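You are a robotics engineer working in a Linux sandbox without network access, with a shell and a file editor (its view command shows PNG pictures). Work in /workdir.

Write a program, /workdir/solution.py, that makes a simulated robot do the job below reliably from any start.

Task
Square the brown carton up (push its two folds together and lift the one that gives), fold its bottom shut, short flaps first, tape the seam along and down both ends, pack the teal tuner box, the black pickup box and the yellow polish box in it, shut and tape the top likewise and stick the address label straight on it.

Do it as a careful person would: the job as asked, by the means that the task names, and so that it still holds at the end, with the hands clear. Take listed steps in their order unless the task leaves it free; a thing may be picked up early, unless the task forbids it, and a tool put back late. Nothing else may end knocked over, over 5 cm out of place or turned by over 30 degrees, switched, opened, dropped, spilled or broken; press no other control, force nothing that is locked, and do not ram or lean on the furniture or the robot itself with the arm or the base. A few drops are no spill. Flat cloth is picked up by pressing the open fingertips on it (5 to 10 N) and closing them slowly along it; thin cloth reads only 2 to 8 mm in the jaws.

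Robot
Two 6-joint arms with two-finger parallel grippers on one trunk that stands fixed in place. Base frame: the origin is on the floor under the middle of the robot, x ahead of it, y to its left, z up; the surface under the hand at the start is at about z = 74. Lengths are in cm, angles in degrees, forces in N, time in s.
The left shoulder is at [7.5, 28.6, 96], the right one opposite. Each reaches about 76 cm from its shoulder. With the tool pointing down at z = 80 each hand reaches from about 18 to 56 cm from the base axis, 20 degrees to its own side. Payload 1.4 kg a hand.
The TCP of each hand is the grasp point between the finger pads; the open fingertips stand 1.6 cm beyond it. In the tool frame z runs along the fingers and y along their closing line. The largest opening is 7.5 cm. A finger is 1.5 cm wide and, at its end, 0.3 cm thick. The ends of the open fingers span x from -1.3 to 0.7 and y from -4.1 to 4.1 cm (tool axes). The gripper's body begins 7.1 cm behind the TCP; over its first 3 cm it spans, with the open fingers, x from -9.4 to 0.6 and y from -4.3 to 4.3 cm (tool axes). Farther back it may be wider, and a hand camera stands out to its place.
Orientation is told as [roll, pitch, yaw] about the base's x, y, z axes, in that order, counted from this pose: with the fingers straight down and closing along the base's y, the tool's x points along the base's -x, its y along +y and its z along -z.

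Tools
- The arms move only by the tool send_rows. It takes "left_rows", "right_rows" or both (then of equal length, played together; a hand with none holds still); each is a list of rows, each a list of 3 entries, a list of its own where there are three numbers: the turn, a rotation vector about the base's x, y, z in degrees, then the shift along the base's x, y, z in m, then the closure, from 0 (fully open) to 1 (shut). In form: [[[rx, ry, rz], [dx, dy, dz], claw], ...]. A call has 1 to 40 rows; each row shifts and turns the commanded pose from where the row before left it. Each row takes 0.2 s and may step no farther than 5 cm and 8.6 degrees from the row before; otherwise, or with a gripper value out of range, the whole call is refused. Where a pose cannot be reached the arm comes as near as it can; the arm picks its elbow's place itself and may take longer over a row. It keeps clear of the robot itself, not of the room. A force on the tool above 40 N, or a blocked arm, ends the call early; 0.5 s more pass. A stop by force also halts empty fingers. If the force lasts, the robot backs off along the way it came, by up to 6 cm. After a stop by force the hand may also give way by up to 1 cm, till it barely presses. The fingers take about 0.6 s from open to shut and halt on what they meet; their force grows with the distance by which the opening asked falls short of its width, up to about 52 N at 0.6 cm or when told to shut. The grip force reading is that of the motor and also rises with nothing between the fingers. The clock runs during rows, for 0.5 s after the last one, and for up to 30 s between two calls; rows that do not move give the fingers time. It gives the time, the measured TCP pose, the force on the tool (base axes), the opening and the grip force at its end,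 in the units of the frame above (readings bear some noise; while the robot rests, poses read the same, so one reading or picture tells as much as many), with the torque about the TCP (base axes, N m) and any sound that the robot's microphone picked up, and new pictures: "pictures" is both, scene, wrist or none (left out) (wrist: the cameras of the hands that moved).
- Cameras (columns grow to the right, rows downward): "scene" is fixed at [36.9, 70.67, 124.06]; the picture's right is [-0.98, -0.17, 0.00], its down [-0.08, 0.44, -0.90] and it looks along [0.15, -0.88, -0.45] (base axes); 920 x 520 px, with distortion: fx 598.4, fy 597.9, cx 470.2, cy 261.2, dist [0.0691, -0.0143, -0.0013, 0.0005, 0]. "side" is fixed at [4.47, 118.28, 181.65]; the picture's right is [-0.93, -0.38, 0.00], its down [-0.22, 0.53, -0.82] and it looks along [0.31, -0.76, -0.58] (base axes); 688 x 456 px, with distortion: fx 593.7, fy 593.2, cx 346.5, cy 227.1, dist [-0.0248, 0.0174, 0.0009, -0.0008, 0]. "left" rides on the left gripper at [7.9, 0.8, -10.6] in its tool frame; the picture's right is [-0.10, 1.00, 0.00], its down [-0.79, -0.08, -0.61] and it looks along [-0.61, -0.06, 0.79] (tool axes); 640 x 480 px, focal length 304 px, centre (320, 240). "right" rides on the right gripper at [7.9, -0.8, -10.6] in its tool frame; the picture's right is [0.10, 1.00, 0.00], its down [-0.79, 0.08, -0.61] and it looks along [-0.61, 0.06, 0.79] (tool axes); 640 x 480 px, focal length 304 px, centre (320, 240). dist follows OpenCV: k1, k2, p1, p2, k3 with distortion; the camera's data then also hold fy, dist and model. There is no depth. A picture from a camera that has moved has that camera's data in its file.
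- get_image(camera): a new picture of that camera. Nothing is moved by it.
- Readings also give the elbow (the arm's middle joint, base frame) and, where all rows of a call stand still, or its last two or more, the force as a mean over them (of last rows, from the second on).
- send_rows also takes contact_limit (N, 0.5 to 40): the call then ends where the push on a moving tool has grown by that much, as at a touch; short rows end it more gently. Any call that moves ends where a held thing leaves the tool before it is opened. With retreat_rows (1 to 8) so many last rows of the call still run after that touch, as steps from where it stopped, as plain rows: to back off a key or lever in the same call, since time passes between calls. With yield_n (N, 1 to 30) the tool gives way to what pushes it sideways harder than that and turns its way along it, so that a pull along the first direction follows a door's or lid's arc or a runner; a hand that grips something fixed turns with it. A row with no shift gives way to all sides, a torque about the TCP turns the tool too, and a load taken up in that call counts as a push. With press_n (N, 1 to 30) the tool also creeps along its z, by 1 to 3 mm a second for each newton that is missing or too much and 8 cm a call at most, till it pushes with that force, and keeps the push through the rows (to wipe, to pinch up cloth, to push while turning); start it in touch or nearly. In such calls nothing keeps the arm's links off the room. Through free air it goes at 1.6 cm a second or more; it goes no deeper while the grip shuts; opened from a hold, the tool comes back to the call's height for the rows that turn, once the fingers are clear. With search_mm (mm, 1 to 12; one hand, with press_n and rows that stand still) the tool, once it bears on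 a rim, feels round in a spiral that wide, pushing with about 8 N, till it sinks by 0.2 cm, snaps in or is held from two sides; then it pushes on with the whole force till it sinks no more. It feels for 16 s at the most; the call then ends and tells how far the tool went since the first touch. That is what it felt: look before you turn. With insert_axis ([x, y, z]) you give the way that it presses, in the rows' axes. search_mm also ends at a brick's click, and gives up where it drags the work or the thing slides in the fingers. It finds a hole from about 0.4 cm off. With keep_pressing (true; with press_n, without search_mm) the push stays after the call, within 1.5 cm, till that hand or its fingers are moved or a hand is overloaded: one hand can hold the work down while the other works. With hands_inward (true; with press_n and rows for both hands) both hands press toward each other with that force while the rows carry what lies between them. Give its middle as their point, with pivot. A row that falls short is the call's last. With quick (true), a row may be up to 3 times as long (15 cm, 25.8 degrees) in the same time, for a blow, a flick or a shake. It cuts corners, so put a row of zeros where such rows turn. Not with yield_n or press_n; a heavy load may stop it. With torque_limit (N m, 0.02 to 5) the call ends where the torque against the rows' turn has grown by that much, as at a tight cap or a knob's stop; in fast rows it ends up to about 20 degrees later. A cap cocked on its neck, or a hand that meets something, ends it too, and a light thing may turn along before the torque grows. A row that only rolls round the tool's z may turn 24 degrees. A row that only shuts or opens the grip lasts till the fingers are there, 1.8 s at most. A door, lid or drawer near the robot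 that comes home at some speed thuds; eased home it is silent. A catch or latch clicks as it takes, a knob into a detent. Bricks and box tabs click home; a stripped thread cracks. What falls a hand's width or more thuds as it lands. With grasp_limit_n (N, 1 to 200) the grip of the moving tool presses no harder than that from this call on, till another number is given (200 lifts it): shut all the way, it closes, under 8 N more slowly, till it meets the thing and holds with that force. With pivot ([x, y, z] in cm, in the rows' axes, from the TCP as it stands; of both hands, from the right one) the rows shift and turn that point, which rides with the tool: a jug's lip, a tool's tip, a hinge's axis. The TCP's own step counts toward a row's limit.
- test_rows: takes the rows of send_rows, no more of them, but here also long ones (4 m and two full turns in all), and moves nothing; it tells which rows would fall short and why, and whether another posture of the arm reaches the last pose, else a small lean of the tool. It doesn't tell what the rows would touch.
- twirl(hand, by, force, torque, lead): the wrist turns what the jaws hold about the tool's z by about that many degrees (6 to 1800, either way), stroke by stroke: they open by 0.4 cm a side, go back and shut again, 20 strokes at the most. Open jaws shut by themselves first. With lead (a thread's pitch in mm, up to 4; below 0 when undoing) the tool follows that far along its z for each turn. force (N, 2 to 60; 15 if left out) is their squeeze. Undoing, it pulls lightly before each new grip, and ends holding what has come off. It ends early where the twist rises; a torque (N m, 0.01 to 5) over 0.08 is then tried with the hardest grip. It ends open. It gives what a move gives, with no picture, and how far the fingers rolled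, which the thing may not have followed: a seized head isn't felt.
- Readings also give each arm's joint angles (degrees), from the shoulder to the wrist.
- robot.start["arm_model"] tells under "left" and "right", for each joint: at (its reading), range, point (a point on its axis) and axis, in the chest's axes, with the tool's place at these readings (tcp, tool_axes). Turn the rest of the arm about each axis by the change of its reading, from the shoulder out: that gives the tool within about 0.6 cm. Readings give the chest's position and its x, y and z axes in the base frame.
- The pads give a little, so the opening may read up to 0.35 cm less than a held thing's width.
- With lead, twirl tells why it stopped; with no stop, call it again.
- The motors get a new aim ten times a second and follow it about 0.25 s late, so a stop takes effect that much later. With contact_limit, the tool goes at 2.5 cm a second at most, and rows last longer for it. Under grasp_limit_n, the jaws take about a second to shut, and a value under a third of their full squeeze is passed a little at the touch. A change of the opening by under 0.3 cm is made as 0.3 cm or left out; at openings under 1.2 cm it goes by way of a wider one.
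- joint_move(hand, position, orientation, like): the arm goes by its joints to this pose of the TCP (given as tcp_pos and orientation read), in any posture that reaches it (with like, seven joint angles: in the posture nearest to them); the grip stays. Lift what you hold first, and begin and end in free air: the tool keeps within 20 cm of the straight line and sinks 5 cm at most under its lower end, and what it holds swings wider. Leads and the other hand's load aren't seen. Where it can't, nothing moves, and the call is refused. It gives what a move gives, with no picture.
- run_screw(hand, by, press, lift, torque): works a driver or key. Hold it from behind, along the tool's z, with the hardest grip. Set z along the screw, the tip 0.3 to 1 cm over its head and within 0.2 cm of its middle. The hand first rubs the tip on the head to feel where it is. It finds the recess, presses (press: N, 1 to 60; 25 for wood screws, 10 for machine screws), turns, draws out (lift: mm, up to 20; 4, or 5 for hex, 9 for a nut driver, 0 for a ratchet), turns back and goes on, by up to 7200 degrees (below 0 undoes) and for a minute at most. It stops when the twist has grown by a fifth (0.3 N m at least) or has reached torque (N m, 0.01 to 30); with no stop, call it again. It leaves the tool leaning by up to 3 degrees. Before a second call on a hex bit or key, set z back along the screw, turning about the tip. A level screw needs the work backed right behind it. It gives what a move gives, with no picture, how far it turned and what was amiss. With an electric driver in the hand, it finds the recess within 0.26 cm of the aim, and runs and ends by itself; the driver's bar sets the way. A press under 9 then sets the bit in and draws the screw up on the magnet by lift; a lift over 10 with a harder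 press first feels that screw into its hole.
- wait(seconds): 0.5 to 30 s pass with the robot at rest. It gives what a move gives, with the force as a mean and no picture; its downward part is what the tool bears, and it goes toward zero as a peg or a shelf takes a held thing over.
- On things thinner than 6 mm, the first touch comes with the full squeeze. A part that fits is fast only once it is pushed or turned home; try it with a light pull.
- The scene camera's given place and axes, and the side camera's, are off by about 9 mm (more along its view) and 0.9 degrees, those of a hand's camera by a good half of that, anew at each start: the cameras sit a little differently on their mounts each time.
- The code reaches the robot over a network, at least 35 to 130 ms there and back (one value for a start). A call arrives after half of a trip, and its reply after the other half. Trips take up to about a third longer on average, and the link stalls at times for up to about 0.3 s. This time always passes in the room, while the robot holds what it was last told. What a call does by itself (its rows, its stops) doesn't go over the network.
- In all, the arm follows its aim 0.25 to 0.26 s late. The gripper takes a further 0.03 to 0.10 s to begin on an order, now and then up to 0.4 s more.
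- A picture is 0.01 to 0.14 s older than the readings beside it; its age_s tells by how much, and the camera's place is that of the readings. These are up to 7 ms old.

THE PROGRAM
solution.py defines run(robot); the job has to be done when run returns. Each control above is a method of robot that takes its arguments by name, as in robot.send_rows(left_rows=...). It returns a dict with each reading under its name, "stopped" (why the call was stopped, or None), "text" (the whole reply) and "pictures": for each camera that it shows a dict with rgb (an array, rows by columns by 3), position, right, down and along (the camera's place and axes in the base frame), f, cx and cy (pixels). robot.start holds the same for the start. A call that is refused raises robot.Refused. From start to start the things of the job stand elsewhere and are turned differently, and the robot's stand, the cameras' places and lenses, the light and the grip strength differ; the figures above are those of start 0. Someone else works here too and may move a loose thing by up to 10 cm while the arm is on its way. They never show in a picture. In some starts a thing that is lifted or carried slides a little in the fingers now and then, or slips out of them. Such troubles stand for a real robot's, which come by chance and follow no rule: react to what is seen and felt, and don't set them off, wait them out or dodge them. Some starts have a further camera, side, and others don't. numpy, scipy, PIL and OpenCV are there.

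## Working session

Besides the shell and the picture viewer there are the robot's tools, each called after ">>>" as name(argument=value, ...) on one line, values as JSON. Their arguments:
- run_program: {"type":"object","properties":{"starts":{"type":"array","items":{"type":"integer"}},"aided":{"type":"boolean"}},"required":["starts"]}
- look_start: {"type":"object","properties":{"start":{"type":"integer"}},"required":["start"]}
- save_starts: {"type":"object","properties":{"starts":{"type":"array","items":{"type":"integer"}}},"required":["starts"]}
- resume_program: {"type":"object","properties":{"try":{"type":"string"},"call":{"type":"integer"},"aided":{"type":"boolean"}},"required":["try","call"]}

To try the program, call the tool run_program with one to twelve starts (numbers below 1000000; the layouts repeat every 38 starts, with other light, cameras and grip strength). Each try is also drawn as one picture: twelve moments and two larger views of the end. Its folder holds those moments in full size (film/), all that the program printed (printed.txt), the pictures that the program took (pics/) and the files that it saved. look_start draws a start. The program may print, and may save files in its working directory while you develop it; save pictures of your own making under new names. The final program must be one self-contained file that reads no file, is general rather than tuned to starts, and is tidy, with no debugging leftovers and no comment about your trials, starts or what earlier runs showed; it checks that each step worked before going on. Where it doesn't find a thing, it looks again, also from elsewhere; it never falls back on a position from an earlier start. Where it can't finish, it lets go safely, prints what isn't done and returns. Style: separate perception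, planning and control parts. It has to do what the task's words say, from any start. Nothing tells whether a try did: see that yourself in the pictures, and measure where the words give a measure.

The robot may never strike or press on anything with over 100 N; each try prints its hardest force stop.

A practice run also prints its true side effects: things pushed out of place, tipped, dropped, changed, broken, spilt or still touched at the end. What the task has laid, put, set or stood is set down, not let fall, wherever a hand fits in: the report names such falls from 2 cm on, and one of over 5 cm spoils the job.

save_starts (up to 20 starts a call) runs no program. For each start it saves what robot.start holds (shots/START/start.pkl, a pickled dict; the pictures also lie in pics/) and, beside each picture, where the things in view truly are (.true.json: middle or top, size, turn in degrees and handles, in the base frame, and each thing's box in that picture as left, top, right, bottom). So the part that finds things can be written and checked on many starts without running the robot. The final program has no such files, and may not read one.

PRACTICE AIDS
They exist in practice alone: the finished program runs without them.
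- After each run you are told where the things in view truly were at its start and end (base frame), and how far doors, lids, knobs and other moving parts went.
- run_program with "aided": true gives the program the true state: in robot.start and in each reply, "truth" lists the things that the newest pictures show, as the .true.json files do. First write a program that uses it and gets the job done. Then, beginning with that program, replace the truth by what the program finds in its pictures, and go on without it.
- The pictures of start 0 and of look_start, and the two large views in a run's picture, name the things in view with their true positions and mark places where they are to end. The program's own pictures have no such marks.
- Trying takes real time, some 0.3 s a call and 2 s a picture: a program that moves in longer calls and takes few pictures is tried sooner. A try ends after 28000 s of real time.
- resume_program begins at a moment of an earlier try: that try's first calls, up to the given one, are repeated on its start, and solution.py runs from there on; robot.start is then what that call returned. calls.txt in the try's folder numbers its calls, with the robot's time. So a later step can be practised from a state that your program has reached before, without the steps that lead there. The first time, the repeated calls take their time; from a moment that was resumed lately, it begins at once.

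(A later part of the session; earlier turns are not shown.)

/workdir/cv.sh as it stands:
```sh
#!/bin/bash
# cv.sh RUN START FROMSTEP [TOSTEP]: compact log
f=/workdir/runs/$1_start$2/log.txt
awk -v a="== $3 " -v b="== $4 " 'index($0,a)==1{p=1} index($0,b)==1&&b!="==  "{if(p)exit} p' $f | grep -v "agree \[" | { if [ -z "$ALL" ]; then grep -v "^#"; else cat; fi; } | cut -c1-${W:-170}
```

View /workdir/runs/089_start8/film.png

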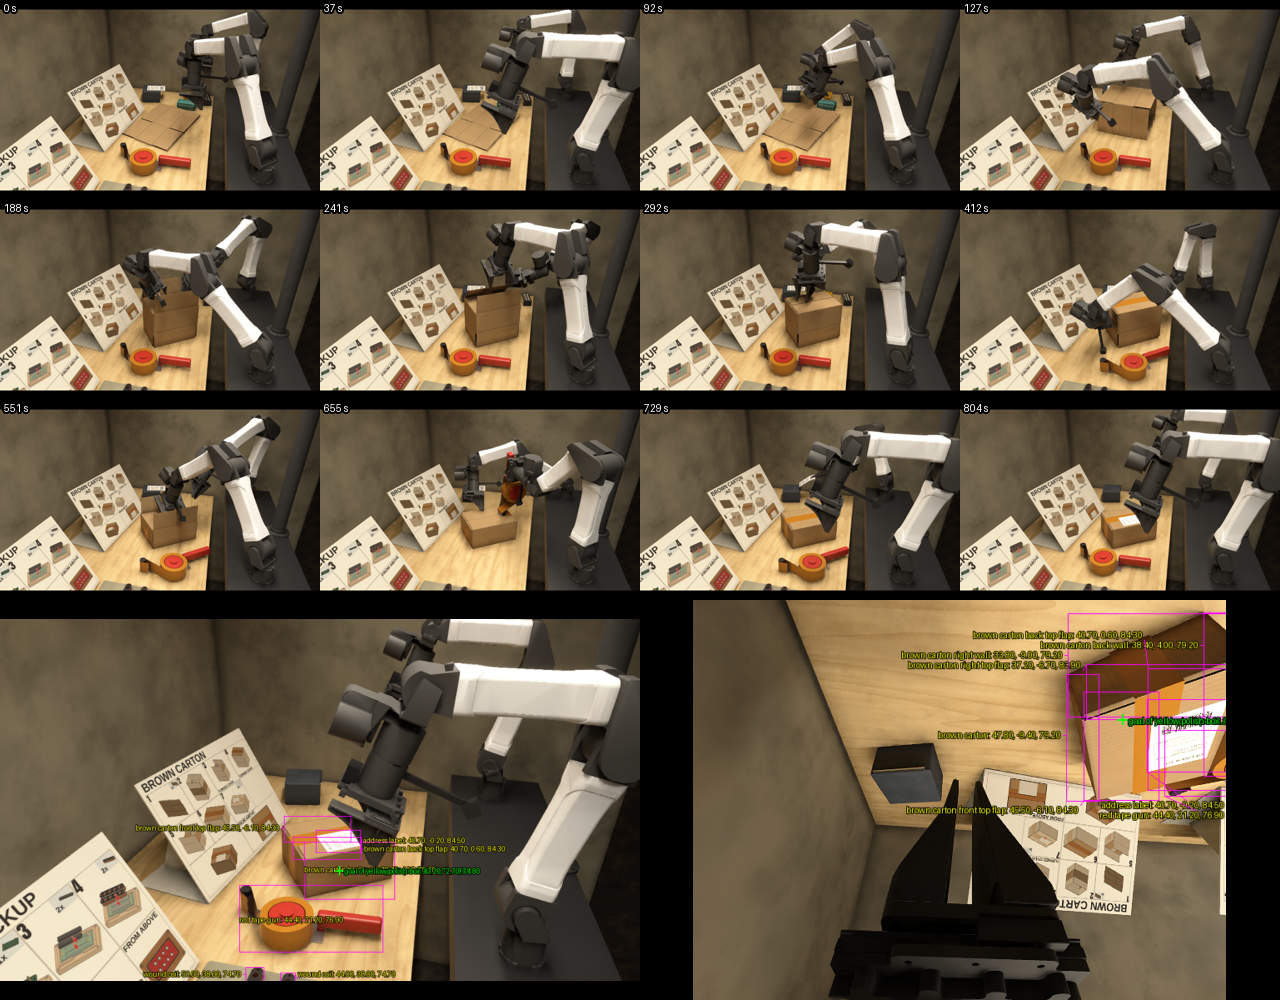

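```bash
cd /workdir && echo ---0; ./cv.sh 089 0 square_up; echo ---29;  ./cv.sh 089 29 stand_up; cat src/f2_flaps.py src/h2_folding.py
```

```text
---0
== square_up from call 52 cpu 14
   note brown carton [42.8  9.4] -82 err [-0.3  0.1] 0.9
   note brown carton [42.9  9.3] -82 err [-0.1 -0. ] 0.5
   spread 36.13
   TRUE [43.5  3.9 78.8] 96.3 up 90 wall 33.5 B [0, 0, 0, 0] T [0, 0, 0, 0]
   SEEN [43.3 -0.2 82.3] 94.1 shear 5 [-6 -3  0  0] agree 0.23 views 2 cpu 0.87
   TRUE [43.6  0.1 82.3] 93.4 up 90 wall 83.3 B [0, 0, 1, 0] T [1, 0, 1, -1]
== stand_up from call 69 cpu 16
   rear right [43.3 -0.2] 94 -> [43.5 -1. ] 38 tool z [ 0.7  0.6 -0.4] cpu 0.61
   SEEN [44.1 -0.8 87.2] 37.7 shear 7 [0 0 0 0] agree 0.21 views 2 cpu 1.22
   TRUE [44.2 -0.6 87.1] 38.0 up 180 wall 82.1 B [0, 0, 1, 0] T [1, 0, 1, -1]
== fold from call 86 cpu 19
   SEEN [43.3 -1.5 87.2] 37.6 shear 3 [36 48 -3  0] agree 0.16 views 2 cpu 0.76
   TRUE [43.4 -1.4 87.1] 37.0 up 180 wall 86.7 B [36, 49, -2, -2] T [1, 0, 0, 0]
   after span [-0.1  0.  -0.4] [ 0.1 -0.  -0.1]
   TRUE [42.2 -2.1 87.1] 38.0 up 180 wall 87.7 B [98, 68, -1, -2] T [1, 0, 0, 0]
   SEEN [41.8 -1.9 87.2] 38.7 shear 3 [72 69  0 -3] agree 0.25 views 1 cpu 0.76
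   TRUE [42.1 -2.1 87.1] 38.0 up 180 wall 87.7 B [98, 68, -1, -2] T [1, 0, 0, 0]
   after far_flap [-0.1 -0.1 -0.3] [0.2 1.9 1.7]
   TRUE [40.4  1.1 86.9] 37.1 up 177 wall 92.5 B [103, 71, -1, 15] T [2, 0, 22, 0]
   SEEN [40.   1.4 87.2] 36.8 shear 2 [93 75 -6 51] agree 0.1 views 1 cpu 0.53
   TRUE [40.5  1.1 86.9] 37.0 up 177 wall 92.5 B [103, 71, -1, 16] T [2, 0, 22, 0]
   SEEN [40.1  1.3 87.2] 37.3 shear -4 [93 72 -6 51] agree 0.09 views 2 cpu 2.17
   TRUE [40.5  1.1 86.9] 37.0 up 177 wall 92.5 B [103, 73, -1, 18] T [2, 0, 22, 0]
!  MISHAP the carton is not as it should be ['fold:2694', 'fold:2325', 'g:2818', 'near_flap:2378', 'standing:2117', 'inspect:2101']
   TRUE [40.6  1.1 87. ] 37.0 up 177 wall 92.5 B [103, 74, -1, 19] T [2, 0, 22, 1]
   SEEN [41.9  1.3 87.2] 20.7 shear 0 [63 66  0  6] agree 0.18 views 2 cpu 2.3
   TRUE [42.2  1.  87.1] 20.0 up 179 wall 89.7 B [64, 68, -1, 6] T [1, 0, 10, 1]
   after span [-0.3  0.3 -0.3] [-0.   0.1  0.1]
   TRUE [42.1  1.4 87.1] 21.0 up 179 wall 89.2 B [95, 94, -1, 6] T [1, 0, 12, 1]
   SEEN [41.8  1.3 87.2] 21.8 shear 2 [93 93  0  6] agree 0.24 views 1 cpu 0.71
   TRUE [42.1  1.4 87.1] 21.0 up 179 wall 89.1 B [95, 94, -1, 6] T [1, 0, 12, 1]
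   after far_flap [-0.  -0.1  0.1] [-0.   0.3 -0. ]
   TRUE [42.   1.7 87.1] 22.0 up 179 wall 88.5 B [85, 88, -1, 44] T [1, 0, 12, 1]
   SEEN [41.6  1.2 87.2] 21.2 shear 1 [84 84 -3 54] agree 0.2 views 1 cpu 0.42
   TRUE [42.   1.7 87.1] 22.0 up 179 wall 88.5 B [85, 88, -1, 44] T [1, 0, 12, 1]
   after near_flap [-0.1 -0.1  0.1] [0.  0.1 0.1]
   TRUE [42.2  1.  87.1] 21.0 up 179 wall 88.7 B [88, 88, 52, 41] T [1, 0, 10, 1]
   SEEN [42.   0.8 87.2] 20.8 shear 0 [87 87 54 42] agree 0.24 views 2 cpu 1.51
   TRUE [42.2  1.  87.1] 21.0 up 179 wall 88.7 B [88, 88, 52, 41] T [1, 0, 10, 1]
== tape from call 164 cpu 49
!  MISHAP the carton stands where it cannot be taped ['tape:2702', 'g:2818', 'hold_down:2395', 'plan_hold:1739']
   TRUE [42.2  1.  87.1] 21.0 up 179 wall 88.7 B [88, 88, 52, 41] T [1, 0, 10, 1]
   SEEN [42.   0.9 87.2] 20.7 shear 0 [90 87 51 42] agree 0.17 views 2 cpu 0.89
   TRUE [42.2  1.  87.1] 21.0 up 179 wall 88.7 B [88, 88, 52, 41] T [1, 0, 10, 1]
!  MISHAP the hands have no room to take the carton ['tape:2699', 'lift_to:2294', 'plan_lift:1461', 'g:2825', 'plan_clamp:1389']
   TRUE [42.2  1.  87.1] 21.0 up 179 wall 88.7 B [88, 88, 52, 41] T [1, 0, 10, 1]
   SEEN [41.9  0.8 87.2] 20.1 shear 0 [87 87 51 42] agree 0.17 views 2 cpu 0.98
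   TRUE [42.2  1.  87.1] 21.0 up 179 wall 88.7 B [88, 88, 52, 41] T [1, 0, 10, 1]
!  MISHAP the hands have no room to take the carton ['tape:2699', 'lift_to:2294', 'plan_lift:1461', 'g:2825', 'plan_clamp:1389']
   TRUE [42.2  1.  87.1] 21.0 up 179 wall 88.7 B [88, 88, 52, 41] T [1, 0, 10, 1]
!! TROUBLE the hands have no room to take the carton ['do:2656', 'tape:2699', 'lift_to:2294', 'plan_lift:1461', 'g:2825', 'plan_clamp:1389']
   TRUE [42.2  1.  87.1] 21.0 up 179 wall 88.7 B [88, 88, 52, 41] T [1, 0, 10, 1]
---29
== stand_up from call 69 cpu 17
   rear right [51.3 -1.2] 118 -> [43.5 -1. ] 38 tool z [ 0.5  0.8 -0.4] cpu 0.9
   SEEN [44.1 -0.8 87.2] 37.5 shear 4 [0 0 0 0] agree 0.18 views 2 cpu 0.88
   TRUE [43.9 -0.8 87.1] 39.0 up 180 wall 85.0 B [0, -1, 1, 0] T [1, 0, 1, -1]
== fold from call 85 cpu 19
   after span [ 0.2  0.  -0.1] [-0.1  0.1 -0.1]
   TRUE [43.6 -1.2 87.1] 38.0 up 180 wall 87.7 B [93, 93, -1, -2] T [1, 0, 1, 0]
   SEEN [43.7 -0.9 87.2] 37.4 shear 3 [93 93  0 -3] agree 0.24 views 1 cpu 0.49
   TRUE [43.6 -1.2 87.1] 38.0 up 180 wall 87.7 B [93, 93, -1, -2] T [1, 0, 1, 0]
   after far_flap [-0.1  0.1 -0.2] [-0.   0.2  0. ]
   TRUE [43.4 -1.1 87.1] 37.0 up 180 wall 87.9 B [85, 88, -1, 45] T [1, 0, 1, 0]
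   SEEN [43.8 -1.2 87.2] 37.3 shear 2 [84 87  0 54] agree 0.24 views 1 cpu 0.75
   TRUE [43.4 -1.1 87.1] 37.0 up 180 wall 87.9 B [85, 88, -1, 45] T [1, 0, 1, 0]
   after near_flap [-0.1  0.  -0.1] [ 0.  -0.  -0.1]
   TRUE [43.2 -1.2 87.1] 37.0 up 180 wall 88.9 B [88, 88, 52, 42] T [1, 0, 2, 0]
   SEEN [43.6 -1.1 87.2] 35.7 shear 0 [90 87 51 42] agree 0.19 views 2 cpu 1.39
   TRUE [43.2 -1.2 87.1] 37.0 up 180 wall 88.9 B [88, 88, 52, 42] T [1, 0, 2, 0]
== tape from call 117 cpu 33
   SEEN [43.4 -1.  87.2] 36.2 shear 0 [90 90 90 90] agree 0.22 views 1 cpu 0.49
   TRUE [43.1 -0.9 87.1] 37.0 up 180 wall 89.5 B [90, 90, 89, 90] T [1, 0, 2, 1]
   after hold_down [ 0.2 -0.1 -0.1] [-0.8 -0.9 -0.3]
   TRUE [43.1 -0.9 87.1] 37.0 up 180 wall 89.5 B [90, 90, 89, 90] T [1, 0, 2, 1]
   swing [38. 28.] 46 cpu 0.05
   note tape gun [52.8 29.7] 3 err [0.5 0.2] -0.2
   note tape gun [52.8 29.6] 3 err [0.5 0. ] -0.5
   note tape gun [36.1 24.7] 46 err [ 0.1 -0.1] -1.0
   note tape gun [36.3 24.9] 46 err [0.3 0.1] -0.6
   note tape gun [36.4 24.8] 47 err [ 0.4 -0. ] -0.0
   note tape gun [36.3 24.9] 46 err [0.3 0.1] -0.6
   in hand: roller off [0.3 0.6 0. ] turn 2.26
   stroke miss [0.7 0.1 0.1] R [-1.1 -0.1 -0.2] felt [ 7.4 -1.5 -1.4]
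   stroke miss [ 0.8  0.  -0.1] R [-1.  -0.1 -0.2] felt [6.  6.5 5. ]
   stroke miss [-0.  -0.2  0.4] R [-0.9 -0.2 -0. ] felt [ 0.3 -2.2 -2.6]
   stroke miss [-0.1 -0.2 -0. ] R [-1.  -0.2 -0.1] felt [-0.9  7.9 -2. ]
   stroke miss [-0.5 -0.2 -0.1] R [-1.  -0.2 -0.1] felt [ 0.   7.2 -3.2]
   stroke miss [ 0.2 -0.2  0. ] R [-0.3 -0.1 -0.2] felt [ 0.2  0.6 -7.9]
   stroke miss [ 0.6 -0.3 -0.3] R [-0.3 -0.1 -0.2] felt [-0.2  0.4  1.1]
   stroke miss [-0.7  0.3  0.4] R [-0.5 -0.  -0.3] felt [-7.4 -0.5 -1. ]
   stroke miss [-0.9  0.4  0.6] R [-0.5 -0.  -0.3] felt [-7.2 -0.4 -0.8]
   stroke miss [-0.2  0.3  0.1] R [-0.4 -0.  -0.2] felt [-0.5 -1.6 -1.2]
   note tape gun [36.1 24.7] 46 err [0.4 0.1] 2.0
   note tape gun [36.1 24.7] 45 err [0.4 0.1] 0.9
   SEEN [43.4 -0.6 87.2] 36.3 shear 0 [84 21 18 39] agree 0.18 views 2 cpu 0.97
   TRUE [43.1 -0.7 87.1] 37.0 up 180 wall 89.7 B [90, 90, 90, 90] T [1, 0, 2, 0]
   TAPE [0.22, 0.31, 0.45, 0.98, 0.98, 0.96, 0.99, 0.97, 0.96, 0.98, 0.98, 1.01, 0.15, 0.11, 0.21] views 4
!  MISHAP the tape does not lie along the whole seam and down both ends ['tape:2707']
   TRUE [43.1 -0.7 87.1] 37.0 up 180 wall 89.7 B [90, 90, 90, 90] T [1, 0, 2, 0]
   SEEN [43.4 -0.4 87.2] 36.2 shear 0 [90 90 63 90] agree 0.16 views 2 cpu 1.06
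   TRUE [43.1 -0.7 87.1] 37.0 up 180 wall 89.7 B [90, 90, 90, 90] T [1, 0, 2, 0]
   SEEN [44.1 -0.5 87.2] 38.2 shear 0 [90 90 75 78] agree 0.27 views 1 cpu 0.49
   TRUE [43.8 -0.2 87.1] 38.0 up 180 wall 89.7 B [90, 90, 90, 90] T [1, 0, 2, -1]
   after hold_down [-0.1 -0.   0.1] [-1.1 -1.2 -0.1]
   TRUE [43.8 -0.2 87.1] 38.0 up 180 wall 89.7 B [90, 90, 90, 90] T [1, 0, 2, -1]
   note tape gun [36.2 24.6] 44 err [ 0.4 -0. ] -0.1
   note tape gun [36.1 24.7] 45 err [0.4 0.1] 0.9
   in hand: roller off [ 0.3 -0.4  0. ] turn -1.16
   stroke miss [1.6 0.1 0.1] R [-1.5 -0.2 -0.2] felt [6.  0.6 0.1]
   stroke miss [ 1.7 -0.1  0.3] R [-1.4 -0.2 -0.2] felt [5.4 3.1 1.5]
!  MISHAP the left or right arm was stopped ['tape:2704', 'tape:2504', 'g:2818', 'stroke:2489', 'move:1880', 'play:1864']
   TRUE [43.8 -0.1 87.1] 38.0 up 180 wall 89.8 B [90, 90, 90, 90] T [1, 0, 2, -1]
   note tape gun [36.1 24.7] 46 err [ 2.2 -1.1] -3.0
   note tape gun [34.2 26. ] 49 err [0.3 0.2] -0.1
   SEEN [44.  -0.5 87.2] 36.6 shear 0 [81 81 63 72] agree 0.16 views 2 cpu 0.87
   TRUE [43.8 -0.7 87.1] 38.0 up 180 wall 89.8 B [90, 90, 90, 90] T [1, 0, 1, 0]
   SEEN [43.9 -0.7 87.2] 36.7 shear 0 [90 90 30 75] agree 0.31 views 1 cpu 0.42
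   TRUE [43.7 -0.5 87.1] 38.0 up 180 wall 89.8 B [90, 90, 90, 90] T [1, 0, 2, 0]
!  MISHAP the flaps do not go down ['tape:2702', 'g:2818', 'hold_down:2403']
   TRUE [43.7 -0.5 87.1] 38.0 up 180 wall 89.8 B [90, 90, 90, 90] T [1, 0, 2, 0]
!! TROUBLE the flaps do not go down ['do:2656', 'tape:2702', 'g:2818', 'hold_down:2403']
   TRUE [43.7 -0.4 87.1] 38.0 up 180 wall 89.8 B [90, 90, 90, 90] T [1, 0, 2, -1]


# ---------------------------------------------------------------- planning: folding the flaps

CREASE_TORQUE = (31.0, 46.0)
NEARLY_SQUARE = 5
SPAN_OFFSET = 2.4
HOLD_FORCE = 15.0
HOLD_REACH = 6.7
PINCHED_UP_TO = 45
AJAR = 2.0


def crease_force(axis, angle, reach):
    return CREASE_TORQUE[axis] / reach * np.interp(angle, (0, 11, 60), (0, 1, 0.8))


def squared(carton, angle):
    """The carton, as its short flaps force it square when they are folded in by an angle."""
    return Carton(carton.pose, carton.shear * np.interp(angle, (10, 40), (1, 0)), carton.below)


def fold_options(carton, axis, side, stations, offsets):
    """Ways to fold a flap with the pad of the outer finger; stations are (angle, reach from the hinge, gap)."""
    upright = squared(carton, 25).flap(axis, side, 0)
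    across, out = upright.R[:, 0], upright.R[:, 2]
    tilts = [(tilt, fade) for tilt in range(-48, 49, 12) for fade in (0, 0.004)[:1 + (abs(tilt) > 20)]]
    for offset, camera, (tilt, fade), lean, growth in itertools.product(offsets, (1, -1), tilts, (0, 12, 24, 36), (0, 0.15, 0.3)):
        aims = []
        for angle, reach, gap in stations:
            flap = squared(carton, angle).flap(axis, side, angle)
            axes = turn(across, lean + growth * angle) @ turn(out, tilt * (1 - fade * angle)) @ tool_axes(-Z, camera * across)
            outer = np.sign(axes[:, 1] @ out)
            corner = vec(-0.3 - np.sign(round(axes[2, 0], 3)), outer * (gap / 2 + 0.25 * (lean + (1 + growth) * angle > 90)), 1.6)
            push = -flap.R[:, 2] * crease_force(axis, angle, reach)
            place = flap(0, reach, CARD / 2) + carton.pose.R[:, 1 - axis] * offset
            aims.append(Aim.at(place, axes, corner, push, gap))
        beside = aims[0].away(out * (aims[0].gap / 2 - 0.5))
        yield lean / 60 + growth / 2 + abs(tilt) / 150 + abs(offset - offsets[0]) / 10, [beside.away(Z * 3.5), beside] + aims


def span_aim(carton, angle, load=1.0):
    """The open left hand with one fingertip on the left short flap; at 90 degrees the other meets the right one."""
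    flap = squared(carton, 90).flap(0, 1, angle)
    side = carton.pose.R[:, 1]
    axes = turn(carton.pose.R[:, 0], -28) @ tool_axes(-Z, side)
    corner = vec(0.7, FULL_GAP / 2, 1.6)
    reach = WALL_HALF[0] - FULL_GAP / 2
    return Aim.at(flap(SPAN_OFFSET, reach, CARD / 2), axes, corner, -flap.R[:, 2] * load * crease_force(0, angle, reach), FULL_GAP)


def far_flap_angles(start):
    return [max(angle, min(start, PINCHED_UP_TO)) for angle in (0, 18, 35, PINCHED_UP_TO, PINCHED_UP_TO + 3, 60, 73, 86)]


def pinch_options(carton, start):
    """Ways for the right hand to take the far long flap by its corner, turn it, and push it on with the jaws ajar."""
    seam = carton.pose.R[:, 0]
    for tilt in range(50, 76, 5):
        aims = []
        for angle in far_flap_angles(start):
            flap, held = carton.flap(1, -1, angle), carton.flap(1, -1, min(angle, PINCHED_UP_TO))
            axes = turn(held.R[:, 2], tilt) @ tool_axes(-held.R[:, 1], -seam)
            if angle <= PINCHED_UP_TO:
                aims.append(Aim.at(flap(0, 6.6, 0) - seam * 9.4, axes, vec(-0.3, 0, 0.3), -Z * max(0, angle - 20) / 3.5, 0.0))
            else:
                pad = vec(0.7, np.sign(axes[:, 1] @ held.R[:, 2]) * AJAR / 2, 1.6)
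                push = -unit(flap.R[:, 2] + Z / 2) * (crease_force(1, angle, 6.2) + (angle - 40) / 15)
                aims.append(Aim.at(flap(0, 6.2, CARD / 2) - seam * 8.2, axes, pad, push, AJAR))
        around = aims[0].changed(gap=3.0)
        yield abs(tilt - 60) / 20, [around.away(-around.pose.R[:, 2] * 4.5), around] + aims


def pressing_aim(carton, axes, along, across, height, force):
    """A shut hand's aim that presses its lowest corner on the shut flaps, or stands over them."""
    corner = vec(-0.3 - np.sign(axes[2, 0]), -0.25 * np.sign(axes[2, 1]), 1.6)
    return Aim.at(carton.pose(along, across, SHUT_HEIGHT + height), axes, corner, -Z * force, 0.0)


def holding_aim(carton, along, lean, stagger, angles, force):
    """The open right hand with a fingertip on each long flap, the far one farther along the seam by stagger."""
    near, far = (carton.flap(1, side, angle)(0, HOLD_REACH, CARD / 2) + carton.pose.R[:, 0] * (along - side * stagger / 2)
                 for side, angle in zip((1, -1), angles))
    closing = unit(near - far)
    axes = turn(closing, -lean) @ tool_axes(-Z, np.cross(Z, closing))
    return Aim.at((near + far) / 2, axes, vec(0.7, 0, 1.6), -Z * force, min(FULL_GAP, np.linalg.norm(near - far)) if force else FULL_GAP)


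def hold_stations(far):
    """How far the hand has turned, the angles of the near and the far flap, and the force, while both are pressed down."""
    return (0, (48, np.clip(far, 28, 48)), 0.0), (0, (62, 54), 4.0), (0.4, (77, 73), 9.0), (1, (90, 90), HOLD_FORCE)


def hold_options(carton, stations):
    """Ways to press both long flaps down together; the hand turns as they sink, to keep its arm beside the seam."""
    for along, lean, stagger in itertools.product((5, 3, 7, 1), (42, 34, 48), (3.0, 3.8)):
        aims = [holding_aim(carton, along, lean, stagger * share, angles, force) for share, angles, force in stations]
        yield abs(along - 5) / 8 + abs(stagger - 3) / 2 + abs(lean - 42) / 30, [aims[0].away(Z * 4)] + aims + [aims[-1].away(Z * 1.5)]


def aside_options(carton, lifted):
    """Ways for that hand to make way for the roller and press on the far flap, beside the seam."""
    for along, way, lean, twist in itertools.product((2, -1, -4), (240, 255), (20, 30, 40), (-30, 0, 30, 60, 90)):
        axes = carton.pose.R @ turn(Z, way) @ turn(Y, lean) @ turn(Z, twist) @ TOOL_DOWN
        over, down = (pressing_aim(carton, axes, along, -5.2, *station) for station in ((1.5, 0), (0, HOLD_FORCE)))
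        yield (lean + abs(twist - 30) / 6) / 60 + abs(along - 2) / 6, [lifted.toward(over, 0.5), over, down]


def plan_short_flaps(room, carton):
    """The aims with which the left and the right hand fold the short flaps in."""
    stations = {"left": [(angle, 6.4, 4.0) for angle in (0, 20, 40, 60, 75, 75, 75)],
                "right": [(0, 6.6, 3.8), (20, 6.6, 3.8), (40, 6.6, 3.8), (60, 6.4, 3.8), (78, 6.1, 3.8), (90, 5.3, 1.5), (102, 4.6, 1.5)]}
    touched = {hand: [squared(carton, angle).blocks(max(20, angle)) for angle, _, _ in some[:1] * 2 + some] for hand, some in stations.items()}
    offsets = [2.5, 1.5, 3.5] if carton.shear <= NEARLY_SQUARE else [1.5, 0.5, 2.5]
    left = room.choose("left", fold_options(carton, 0, 1, stations["left"], offsets[:2]), ignore=[CARTON], touched=touched["left"])
    others = [aim.posture("left") for aim in left[:-1] + [span_aim(carton, 92)]]
    right = room.choose("right", fold_options(carton, 0, -1, stations["right"], offsets), others, ignore=[CARTON], touched=touched["right"])
    return left, right


def plan_far_flap(room, carton, start, left):
    """The right hand's aims at the far long flap: near it, about it, and at each of its angles. The last come with the near flap down."""
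    angles = [start] * 2 + far_flap_angles(start)
    touched = [carton.blocks(92, (-4, angle))[:-1] if angle <= PINCHED_UP_TO else [] for angle in angles]
    others = [left if angle <= PINCHED_UP_TO else None for angle in angles]
    return room.choose("right", pinch_options(carton, start), others, ignore=[CARTON], touched=touched, enough=2.5)


def plan_near_flap(room, carton, far):
    """The left hand's aims that push the near long flap down while the right hand holds the far one, and keep it down after."""
    stations = [(angle, reach, 4.5) for angle, reach in ((0, 6.9), (12, 7.0), (24, 7.0), (38, 7.0), (56, 6.8), (74, 6.5), (91, 6.2))]
    touched = [carton.blocks(92, (max(20, angle), PINCHED_UP_TO)) for angle, _, _ in stations[:1] * 2 + stations]
    right = [aim.posture("right") for aim in far]
    options = fold_options(carton, 1, 1, stations, [-1, 1, 3])
    return room.choose("left", options, right[:1] * 8 + [Sweep(right)], ignore=[CARTON], touched=touched, enough=2.0)


# ---------------------------------------------------------------- control: folding the flaps

FULL_GRIP = 200.0
BENT = 22


class Folding(Skill):
    """Folds the four flaps of the carton's upper end in and holds them down."""

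    def fold(self):
        """Goes on from the state in which the flaps were last seen, till the long ones lie half shut over the short ones."""
        near, far = self.eyes.flaps[1]
        if far < BENT:
            if self.eyes.carton.shear > NEARLY_SQUARE:
                self.square_by_flaps()
            self.span()
        if min(near, far) < BENT:
            self.near_flap(self.far_flap())
        self.eyes.standing(HALF_SHUT, FAR_BENT, SHORT_BENT)
        if self.eyes.flaps[1].min() < BENT:
            raise Trouble("the long flaps do not stay bent")

    def short_flaps(self):
        """Folds them in, one with each hand. Returns the aims of both."""
        arms = self.arms
        left, right = plan_short_flaps(self.room, self.eyes.carton)
        arms.travel("left", left[0])
        arms.travel("right", right[0])
        arms.move({"left": left[1], "right": right[1]})
        arms.settle(*SIDE)
        arms.move({"left": left[2:], "right": right[2:]}, 1.0)
        return left, right

    def square_by_flaps(self):
        """Folds the short flaps in once, which takes the shear out of the carton."""
        self.arms.move({hand: [aim.away(0) for aim in aims[7:3:-1]] + [aims[4].away(Z * 5)] for hand, aims in zip(SIDE, self.short_flaps())}, 1.2)
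        self.eyes.standing(SHORT_BENT)

    def span(self):
        """Folds the short flaps in, and leaves the open left hand holding them with a fingertip on each."""
        arms, carton = self.arms, self.eyes.carton
        left, right = self.short_flaps()
        arms.move({"left": [left[5].away(0), left[4].away(0), left[3].away(Z), span_aim(carton, 28, 0)]}, 1.2)
        arms.settle("left")
        arms.move({"left": [span_aim(carton, *station) for station in ((45, 0.2), (60, 0.5), (76, 0.9), (93, 1.0))]}, 1.0)
        seam = carton.pose.R[:, 0]
        arms.move({"left": arms.aim["left"].changed(push=-Z * 6, point=vec(0.7, 0, 1.6)),
                   "right": [right[7].away(shift) for shift in (0, Z * 2 - seam * 2, Z * 9 - seam * 6)]}, 1.5)

    def far_flap(self):
        """Bends the far long flap over the short ones; the right hand keeps hold of it. Returns that hand's aims."""
        arms, start = self.arms, self.eyes.flaps[1, 1] * (self.eyes.flaps[1, 1] >= BENT)
        carton = self.eyes.carton if start else self.eyes.standing((90, 0), hands=["right"])
        far = plan_far_flap(self.room, carton, start, arms.posture("left"))
        arms.travel("right", far[0])
        arms.move({"right": far[1]}, 1.2)
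        arms.settle("right")
        arms.grip("right", 0.0, grasp_limit_n=FULL_GRIP)
        if arms.gap("right") < CARD / 3:
            raise Trouble("the hand does not get hold of the far flap")
        arms.move({"right": far[3:5]}, 1.0)
        if np.linalg.norm(arms.miss("right")) > 2.0:
            raise Trouble("the far flap is caught")
        arms.move({"right": far[5]}, 1.0)
        if not start:
            arms.withdraw("left", 12)
        return far

    def near_flap(self, far):
        """Bends the near long flap down while the right hand braces the carton by the far one, and then the far one too."""
        arms, carton = self.arms, self.eyes.standing(FAR_BENT, hands=["left"])
        near = plan_near_flap(self.room, carton, far[5:])
        arms.travel("left", near[0])
        arms.move({"left": near[1]}, 1.2)
        arms.settle("left")
        against = [far[5].changed(push=far[5].push - aim.push * vec(0.9, 0.9, 0)) for aim in near[2:]]
        arms.move({"left": near[2:], "right": against}, 0.8)
        pin = near[-1].closed_on_point(1.0).changed(push=-Z * 11)
        arms.move({"left": pin}, 0.8)
        arms.move({"right": far[6:]}, 0.8, rest=15)
        arms.move({"right": [aim.away(0) for aim in (far[8], far[7], far[4].changed(gap=3.5))]}, 1.0)
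        arms.withdraw("right", 5)
        arms.move({"left": [near[-1]] + [aim.away(0) for aim in near[7:4:-1]] + [near[5].away(Z * 4 + carton.pose.R[:, 1] * 2)]}, 1.2)

    def hold_down(self):
        """Leaves the right hand pressing on the seam; returns its aims for moving beside it."""
        arms = self.arms
        hold, aside = plan_hold(self.room, self.eyes.carton, self.eyes.flaps[1, 1])
        arms.travel("left", REST["left"])
        arms.travel("right", hold[0])
        arms.settle("right")
        arms.move({"right": hold[1:]}, 0.8)
        before = self.eyes.carton.pose
        shift, spin = before.gap(self.eyes.standing(SHUT, hands=["left"]).pose)
        if np.linalg.norm(arms.miss("right")) > 1.6 or self.eyes.flaps[1].min() < 65 or shift > 1.5 or spin > 6:
            raise Trouble("the flaps do not go down")
        return aside
```

```bash
cd /workdir && ALL=1 W=150 ./cv.sh 089 14 fold tape | head -42; for s in 34 21 8 37 9; do echo "-- $s"; ./cv.sh 089 $s stand_up tape | grep -A1 "SEEN\|after\|MISHAP\|shift" | grep "TRUE\|MISHAP\|after\|shift" | cut -c1-110 | head -14; done
```

```text
== fold from call 96 cpu 22
#97 t182 l [ 53.1   5.7 103.3] F7 g3.99 w 82.2 
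#98 t187 r [ 35.   -7.7 102.5] F2 g3.95 w 82.2 
#99 t188 l [53.   5.5 99.5] F7 g3.99 r [35.  -7.7 99.1] F3 g3.95 w 82.2 
#100 t189 l [53.   5.5 99.8] F1 g3.99 w 82.2 
#101 t193 l [46.6  0.5 95.4] F3 g3.99 r [39.1 -4.5 92. ] F5 g1.44 w 87.6 
#102 t197 l [ 48.5   2.1 103.5] F6 g3.99 r [ 39.4  -4.3 102.8] F5 g3.76 w 87.2 
#103 t201 l [ 38.   11.1 104.5] F4 g3.99 w 87.2 
#105 t204 r [ 38.  -13.4 104.5] F4 g3.76 w 87.2 
   SEEN [43.4 -1.6 87.2] 37.0 shear 3 [33 48 -3  0] agree 0.21 views 2 cpu 0.78
   TRUE [43.2 -1.5 87.1] 37.0 up 180 wall 87.2 B [35, 49, -2, -2] T [1, 0, 1, 0]
#107 t212 l [ 51.6   5.5 103.1] F1 g3.99 w 87.2 
#108 t215 r [ 33.3  -6.1 102.3] F2 g3.76 w 87.2 
#109 t216 l [51.5  5.5 99.4] F6 g3.99 r [33.3 -6.2 98.9] F3 g3.76 w 87.2 
#110 t217 l [51.7  5.5 99.7] F2 g3.99 w 87.2 
#111 t218 l [51.7  5.6 99.6] F6 g3.99 w 87.2 
#112 t219 l [51.7  5.8 99.4] F5 g3.99 w 87.2 
#113 t223 l [44.8  1.1 94.3] F5 g3.99 r [37.3 -3.4 91.6] F5 g1.48 w 87.6 
#114 t226 l [45.7  2.4 98.7] F6 g7.49 w 88.0 
#115 t227 l [45.7  2.4 98.8] F3 g7.49 w 88.0 
#116 t228 l [45.8  2.  99. ] F6 g7.49 w 88.0 
#117 t231 l [42.3 -0.5 92.3] F5 g7.45 w 88.0 
#118 t233 l [42.3 -0.5 92. ] F4 g7.45 r [ 32.9  -6.2 101.7] F2 g1.52 w 88.0 
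   after span [-0.1 -0.2 -0.1] [-0.2  0.1 -0. ]
   TRUE [42.1 -2.3 87.1] 38.0 up 180 wall 88.0 B [93, 59, -1, -2] T [1, 0, 0, 1]
#120 t237 r [ 37.5 -13.6 104.5] F3 g1.52 w 88.0 
   SEEN [42.  -2.  87.2] 38.3 shear 2 [93 60  0 -3] agree 0.26 views 1 cpu 0.52
   TRUE [42.1 -2.2 87.1] 38.0 up 180 wall 88.0 B [93, 59, -1, -2] T [1, 0, 0, 1]
#122 t242 r [ 37.3 -16.1 100.4] F2 g3.04 w 87.9 
#123 t244 r [ 40.3 -13.8  98.1] F3 g3.04 w 87.9 
#124 t244 r [ 40.3 -13.7  98.2] F4 g3.04 w 87.9 
#125 t246 r [ 40.4 -13.8  98.2] F3 g0.27 w 88.5 
#126 t249 r [38.6 -9.8 98.4] F16 g0.91 w 92.4 
!  MISHAP the far flap is caught ['fold:2694', 'fold:2325', 'g:2818', 'far_flap:2370']
   TRUE [40.9 -0.1 87.5] 36.0 up 176 wall 92.4 B [99, 60, -1, 9] T [1, 0, 11, 0]
#128 t250 l [42.1  0.8 91.7] F4 g7.45 w 92.4 
#129 t252 l [40.9  2.1 99.4] F4 g7.49 w 92.4 
#130 t253 r [ 39.   -7.4 100.8] F8 g0.49 w 92.4 
#131 t254 r [39.  -9.2 99.7] F2 g2.51 w 88.8 
#132 t256 r [ 38.6  -9.6 107. ] F2 g2.47 w 87.9 
#133 t259 r [ 30.8 -31.8 102.5] F1 g2.47 w 87.9 
#134 t262 l [ 30.8  32.1 102.6] F2 g7.49 w 87.6 
-- 34
   TRUE [40.9 -1.8 87.1] 39.0 up 180 wall 77.1 B [0, 0, 1, -1] T [1, 0, 1, 0]
   shift right [41.  -2.1] 40 -> [41. -1.] 38 tool z [ 0.4  0.3 -0.9] cpu 0.12
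   TRUE [41.3 -0.8 87.1] 38.0 up 180 wall 76.4 B [0, 0, 0, -1] T [1, 0, 1, 1]
   TRUE [40.9 -1.4 87.1] 35.0 up 180 wall 87.4 B [37, 48, -1, -2] T [1, 0, 1, 0]
   after span [-0.1  0.1 -0.2] [-0.1  0.1  0.1]
   TRUE [40.6 -1.7 87.1] 35.0 up 180 wall 87.6 B [94, 94, -1, -1] T [1, 0, 1, 1]
   TRUE [40.6 -1.7 87.1] 35.0 up 180 wall 87.6 B [94, 94, -1, -1] T [1, 0, 1, 1]
   after far_flap [-0.1 -0.   0. ] [0.  0.4 0.2]
   TRUE [40.5 -1.6 87.1] 35.0 up 180 wall 88.0 B [85, 88, -1, 44] T [1, 0, 1, 1]
   TRUE [40.5 -1.6 87.1] 35.0 up 180 wall 88.0 B [85, 88, -1, 44] T [1, 0, 1, 1]
   after near_flap [-0.1  0.1 -0.1] [ 0.1 -0.1 -0.3]
   TRUE [40.4 -1.8 87.1] 35.0 up 180 wall 89.5 B [88, 87, 50, 42] T [1, 0, 1, 1]
   TRUE [40.4 -1.8 87.1] 35.0 up 180 wall 89.5 B [88, 87, 50, 42] T [1, 0, 1, 1]
-- 21
   TRUE [38.5  2.  87.1] 38.0 up 180 wall 81.5 B [0, 0, 1, 0] T [1, 0, 1, 0]
   shift right [38.4  1.8] 39 -> [39.   1.8] 38 tool z [ 0.4  0.3 -0.9] cpu 0.08
   TRUE [39.2  1.9 87.1] 39.0 up 180 wall 80.9 B [0, 0, 0, 0] T [1, 0, 1, 1]
   shift right [38.9  1.8] 40 -> [39.4  1.9] 39 tool z [ 0.4  0.3 -0.9] cpu 0.08
   TRUE [39.8  2.1 87.1] 40.0 up 180 wall 79.8 B [0, 0, 0, 0] T [1, 0, 1, 1]
!  MISHAP the hands have no room to move the carton ['stand_up:2689', 'shift:2282', 'g:2825', 'plan_shift:1501
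   TRUE [39.8  2.1 87.1] 40.0 up 180 wall 79.8 B [0, 0, 0, 0] T [1, 0, 1, 1]
   TRUE [39.8  2.1 87.1] 40.0 up 180 wall 79.8 B [0, 0, 0, 0] T [1, 0, 1, 1]
!  MISHAP the hands have no room to move the carton ['stand_up:2689', 'shift:2282', 'g:2825', 'plan_shift:1501
   TRUE [39.8  2.1 87.1] 40.0 up 180 wall 79.8 B [0, 0, 0, 0] T [1, 0, 1, 1]
   TRUE [39.8  2.1 87.1] 40.0 up 180 wall 79.8 B [0, 0, 0, 0] T [1, 0, 1, 1]
!  MISHAP the hands have no room to move the carton ['stand_up:2689', 'shift:2282', 'g:2825', 'plan_shift:1501
   TRUE [39.8  2.1 87.1] 40.0 up 180 wall 79.8 B [0, 0, 0, 0] T [1, 0, 1, 1]
!! TROUBLE the hands have no room to move the carton ['do:2656', 'stand_up:2689', 'shift:2282', 'g:2825', 'pla
-- 8
   TRUE [43.7 -3.9 87.1] 36.0 up 180 wall 81.5 B [0, 0, 0, 0] T [1, -1, 1, 0]
   TRUE [42.5 -4.5 87.1] 36.0 up 180 wall 87.7 B [37, 48, -1, -2] T [1, -1, 1, 0]
   after span [-0.1 -0.1 -0.1] [ 0.  -0.   0.1]
   TRUE [41.8 -5.  87.1] 36.0 up 180 wall 87.6 B [94, 94, -1, -2] T [1, -1, 1, 0]
   TRUE [41.8 -5.  87.1] 36.0 up 180 wall 87.6 B [94, 94, -1, -1] T [1, -1, 1, 0]
   after far_flap [ 0.   0.1 -0.2] [0.4 0.4 0.5]
   TRUE [41.7 -4.9 87.1] 36.0 up 180 wall 87.7 B [84, 89, -1, 44] T [1, -1, 1, 1]
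   TRUE [41.7 -4.9 87.1] 36.0 up 180 wall 87.7 B [84, 89, -1, 44] T [1, -1, 1, 1]
   after near_flap [0. 0. 0.] [0.  0.1 0.1]
   TRUE [41.6 -4.9 87.1] 37.0 up 180 wall 88.7 B [88, 88, 52, 40] T [1, -1, 1, 1]
   TRUE [41.6 -4.9 87.1] 37.0 up 180 wall 88.7 B [88, 88, 52, 40] T [1, -1, 1, 1]
-- 37
   TRUE [43.4  2.6 87.1] 39.0 up 180 wall 83.4 B [0, 0, 1, -1] T [0, 0, 1, 0]
   shift right [43.7  2.7] 38 -> [43.5 -1. ] 38 tool z [ 0.4  0.3 -0.9] cpu 0.17
   TRUE [43.4 -1.1 87.1] 39.0 up 180 wall 83.1 B [0, 0, 1, 0] T [0, 0, 1, 0]
   TRUE [42.9 -1.5 87.1] 38.0 up 180 wall 87.8 B [37, 49, -2, -2] T [0, 0, 1, 0]
   after span [-0.1 -0.1 -0.2] [-0.   0.1 -0.1]
   TRUE [42.  -2.3 87.1] 37.0 up 180 wall 88.7 B [94, 88, -1, -2] T [0, 0, 0, 0]
   TRUE [42.  -2.3 87.1] 37.0 up 180 wall 88.7 B [94, 89, -1, -1] T [0, 0, 0, 0]
   after far_flap [0.  0.1 0.1] [0.1 0.2 0.2]
   TRUE [42.  -2.3 87.1] 38.0 up 180 wall 88.5 B [85, 88, -1, 44] T [0, 0, 1, 0]
   TRUE [42.  -2.3 87.1] 38.0 up 180 wall 88.4 B [85, 88, -1, 44] T [0, 0, 1, 0]
   after near_flap [ 0.1  0.3 -0.2] [-0.1 -0.2 -0.1]
   TRUE [41.7 -2.3 87.1] 37.0 up 180 wall 89.5 B [88, 87, 51, 41] T [0, 0, 2, 1]
   TRUE [41.7 -2.3 87.1] 37.0 up 180 wall 89.5 B [88, 87, 51, 41] T [0, 0, 2, 1]
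-- 9
   TRUE [44.  -1.  87.1] 37.0 up 180 wall 81.6 B [0, 0, 1, 0] T [1, 0, 1, -1]
   shift right [42.8 -1.8] 38 -> [43.5 -1. ] 38 tool z [ 0.4  0.3 -0.9] cpu 0.15
   TRUE [44.8 -0.4 87.1] 37.0 up 180 wall 81.2 B [0, 0, 0, 0] T [1, 0, 1, -1]
   shift right [44.6 -0.8] 38 -> [43.5 -1. ] 38 tool z [ 0.4  0.3 -0.9] cpu 0.09
   TRUE [43.8 -1.  87.1] 37.0 up 180 wall 80.8 B [0, 0, 0, 0] T [1, 0, 1, -1]
   TRUE [43.4 -1.4 87.1] 35.0 up 180 wall 87.4 B [37, 48, -1, -2] T [1, 0, 1, 0]
   after span [-0.1  0.1 -0.3] [-0.2  0.  -0.3]
   TRUE [42.5 -2.  87.1] 36.0 up 180 wall 87.6 B [94, 92, -1, -1] T [1, 0, 1, 1]
   TRUE [42.5 -2.  87.1] 36.0 up 180 wall 87.6 B [94, 92, -1, -1] T [1, 0, 1, 1]
   after far_flap [-0.1  0.1  0.1] [0.1 0.2 0.1]
   TRUE [42.5 -2.  87.1] 37.0 up 180 wall 87.6 B [84, 89, -1, 44] T [1, 0, 0, 1]
   TRUE [42.5 -2.  87.1] 37.0 up 180 wall 87.6 B [84, 89, -1, 44] T [1, 0, 0, 1]
   after near_flap [-0.3 -0.  -0.1] [ 0.2 -0.1  0. ]
   TRUE [42.5 -2.1 87.1] 36.0 up 180 wall 89.1 B [88, 87, 52, 41] T [1, 0, 1, 1]
```

```bash
cd /workdir && ALL=1 W=230 ./cv.sh 089 29 tape | grep -B8 -A12 "arm was stopped"; cat src/e_things.py | sed -n 95,181p; grep -h "TAPE" runs/089_*/log.txt
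```

```text
#201 t408 l [ 31.4  -9.7 108.4] F1 g2.18 w 89.8 
#202 t409 l [ 31.4  -9.9 108.7] F7 g2.18 w 89.8 
#203 t410 l [ 31.5  -9.9 109. ] F5 g2.18 w 89.8 
#204 t411 l [ 32.7  -8.9 109.1] F10 g2.18 r [46.1  1.9 92.3] F20 g4.88 w 89.8 
   stroke miss [1.6 0.1 0.1] R [-1.5 -0.2 -0.2] felt [6.  0.6 0.1]
#205 t413 l [ 32.8  -8.9 113.1] F8 g2.18 r [46.2  1.9 92.3] F20 g4.88 w 89.8 
   stroke miss [ 1.7 -0.1  0.3] R [-1.4 -0.2 -0.2] felt [5.4 3.1 1.5]
#206 t415 l [ 31.7  -9.8 114.4] F7 g2.18 r [46.4  2.1 92.5] F23 g4.84 w 89.8  left hand out of reach, approached as far as the arm can: row 6 (row 6: the arm would meet the other arm; short by 0.4 cm and 0.0 degrees)
!  MISHAP the left or right arm was stopped ['tape:2704', 'tape:2504', 'g:2818', 'stroke:2489', 'move:1880', 'play:1864']
   TRUE [43.8 -0.1 87.1] 38.0 up 180 wall 89.8 B [90, 90, 90, 90] T [1, 0, 2, -1]
#208 t416 l [ 31.7  -9.8 114.5] F6 g2.18 w 89.8  left hand out of reach, approached as far as the arm can: row 1 (row 1: the arm would meet the other arm; short by 1.5 cm and 3.0 degrees)
#209 t417 l [ 31.7  -9.8 114.5] F7 g2.18 w 89.8  left hand out of reach, approached as far as the arm can: row 1 (row 1: the arm would meet the other arm; short by 2.5 cm and 3.0 degrees)
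#210 t418 l [ 26.7  -3.7 117.6] F5 g2.18 w 89.8 
#211 t419 r [46.4  2.1 92.5] F21 g4.84 w 89.8 
#212 t421 r [45.9 -1.7 97.8] F8 g4.9 w 89.8 
#213 t424 r [ 30.4 -33.  100.4] F3 g4.9 w 89.8 
#214 t431 l [32.4 18.4 83.4] F4 g2.18 w 89.8 
#215 t432 l [31.  19.6 81.3] F3 g2.18 w 89.8 
#216 t433 l [30.6 19.5 80.6] F2 g2.18 w 89.8 
#217 t434 l [30.4 19.4 80.4] F4 g2.18 w 89.8 
#218 t436 l [31.1 20.2 75. ] F2 g2.18 w 89.8 
        yield Pose(MAP_PLACES[i, j] + Z * thing.height, turn(Z, thing.headings[k]))
        scores[:, max(0, i - 5):i + 6, max(0, j - 5):j + 6] = -np.inf


def find(thing, views, table, screens=()):
    """The pose of a thing that the views bear out best, or None."""
    best, found = SOUND_FIT, None
    for guess in sightings(thing, views, table, 6):
        fit = Fit(thing.shape, best_views(thing.shape, guess, views, 6), screens)
        pose = fit.search(guess, 1, 8)
        edges, tints = fit.agreement(pose)
        if edges > best and tints > -0.2:
            best, found = edges, pose
        if best > 1.5 * SOUND_FIT:
            break
    return found


def find_table(views):
    """The table's top, from its near edge and its right end."""
    edges, xs, ys = level_maps(views, TABLE_Z)[1], MAP_PLACES[:, 0, 0], MAP_PLACES[0, :, 1]
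    near = xs[np.argmax(edges[EDGE_TURNS // 2][:, np.abs(ys) < 40].mean(axis=1) - 100 * ((xs < 12) | (xs > 42)))]
    right = ys[np.argmax(edges[0][(xs > near) & (xs < near + 45)].mean(axis=0) - 100 * (ys > -35))]
    return Block(Pose((near + 50, right + 100, TABLE_Z - 20)), (100, 200, 40))


def find_leaflet(views, table):
    """The pose of the foot of the instruction board that leans behind the carton."""
    shape, guess = Shape().solid(LEAFLET, "white", 1.5), Pose((table.corners()[0, 0] + 38, 0, TABLE_Z))
    return Fit(shape, best_views(shape, guess, views, 8)).search(guess, 14, 26)


def carton_shape(carton, short=0.0, long=0.0):
    shape = Shape()
    for block in carton.blocks(short, long):
        shape.solid(block, None, 1.5)
    return shape


def fit_flaps(carton, pose, views, flaps, screens):
    """The angles of the upper flaps, by axis and side, starting from the expected ones."""
    flaps = np.array([np.broadcast_to(angles, 2) for angles in flaps], float)
    for axis, k in itertools.product((1, 0), (0, 1)):
        others = [block.on(pose) for n, block in enumerate(carton.blocks(*flaps)) if n != 4 * axis + 2 * k + 1]

        def score(angle):
            shape = Shape().solid(carton.flap_block(axis, 1 - 2 * k, angle), None, 1.5)
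            return Fit(shape, views, others + screens).scores(pose, level=1)[0] - abs(angle - flaps[axis, k]) / 12

        flaps[axis, k] = max(range(-6, 94, 3), key=score)
    return flaps


def fit_carton(forms, guess, views, screens, reach, swing):
    """Fits the best of some forms of the carton: how it stands or lies on a level frame, its shear (0 if it is rigid) and its flaps.
    Returns that frame, the carton, its flaps, and how well the views bear them out."""
    def fit(build, shear, flaps):
        return Fit(carton_shape(build(Pose(), shear=shear), *flaps), views, screens)

    firsts = [(*fit(*form).polish(fit(*form).search(guess, reach, swing)), form) for form in forms]
    _, pose, (build, shear, flaps) = max(firsts, key=lambda item: item[0])
    for step in (4, 0, 2, 1) if shear else (0,):
        if not step:
            flaps = fit_flaps(build(Pose(), shear=shear), pose, views, flaps, screens)
        _, pose, shear = max(((*fit(build, near, flaps).polish(pose, ((0, 0.25), (0, 0.1))), near) for near in {shear, shear - step, shear + step}),
                             key=lambda item: item[0])
    return pose, build(pose, shear=shear), flaps, fit(build, shear, flaps).agreement(pose)[0]


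def tape_places(carton):
    """Frames along the track of the tape, y across it and z out of the card: up one end, along the seam and down the other."""
    top = [carton.pose @ Pose((along, 0, SHUT_HEIGHT)) for along in np.linspace(-10.1, 10.1, 9)]
    ends = [[carton.pose @ Pose((side * (WALL_HALF[0] + CARD / 2), 0, height), turn(Y, 90 * side)) for height in (1.1, 2.7, 4.2)]
            for side in (-1, 1)]
    return ends[0] + top + ends[1][::-1]


def tape_contrasts(carton, view):
    """For each place on the tape's track, by how much more orange it is than the card beside it; zero where it is not seen."""
    red, blue, _ = view.chroma(cv2.blur(view.rgb, (3, 3)))
    orange, contrasts = (red - blue)[None], []
    for place in tape_places(carton):
        sides = [place(np.array([[(along, side * (off + more), 0) for along in (-0.5, 0, 0.5) for more in (0, 0.4, 0.8)] for off in (1.0, 3.1)]))
                 for side in (1, -1) if unit(view.pose.p - place.p) @ place.R[:, 2] > 0.25]
        steps = [np.median(view.read(orange, 0, view.project(strips)), axis=1) @ (1, -1) for strips in sides if view.sees(strips).all()]
        contrasts.append(np.mean(steps) if steps else 0.0)
    return np.array(contrasts)
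   TAPE [0.8, 0.88, 1.03, 0.97, 0.01, 0.01, 1.0, 0.0, 0.02, 0.02, 0.02, 0.02, 0.25, 0.24, 0.27] views 6
   TAPE [0.58, 0.71, 0.89, 0.98, 0.97, 1.0, 0.99, 1.02, 1.0, 1.04, 1.04, 1.07, 0.18, 0.21, 0.27] views 4
   TAPE [0.18, 0.27, 0.53, 0.98, 0.97, 1.0, 1.01, 1.0, 1.01, 1.02, 1.03, 1.02, 0.4, 0.37, 0.37] views 4
   TAPE [0.22, 0.31, 0.45, 0.98, 0.98, 0.96, 0.99, 0.97, 0.96, 0.98, 0.98, 1.01, 0.15, 0.11, 0.21] views 4
   TAPE [0.31, 0.39, 0.69, 0.94, 0.92, 0.94, 0.95, 0.97, 0.97, 0.97, 0.99, 1.03, 0.23, 0.16, 0.13] views 4
   TAPE [0.21, 0.28, 0.39, 0.94, 0.91, 0.92, 0.94, 0.94, 0.91, 0.92, 0.93, 0.94, 0.18, 0.14, 0.2] views 4
   TAPE [0.03, 0.05, 0.0, 0.0, 0.02, 0.02, 0.03, 0.06, 0.07, 0.07, 0.01, 0.05, 0.04, 0.02, 0.25] views 6
   TAPE [0.5, 0.55, 0.54, 0.91, 0.9, 0.92, 0.93, 0.94, 0.92, 0.91, 0.93, 0.94, 0.4, 0.36, 0.35] views 4
   TAPE [0.5, 0.56, 0.72, 1.01, 0.97, 0.99, 0.96, 0.97, 0.98, 0.98, 1.0, 1.0, 0.19, 0.14, 0.17] views 5
   TAPE [0.31, 0.45, 0.63, 0.94, 0.96, 0.96, 0.98, 0.97, 0.99, 0.99, 0.99, 1.0, 0.33, 0.3, 0.3] views 7
   TAPE [0.49, 0.61, 0.93, 0.92, 0.91, 0.92, 0.94, 0.95, 0.97, 0.99, 0.99, 1.01, 0.28, 0.26, 0.25] views 4
```

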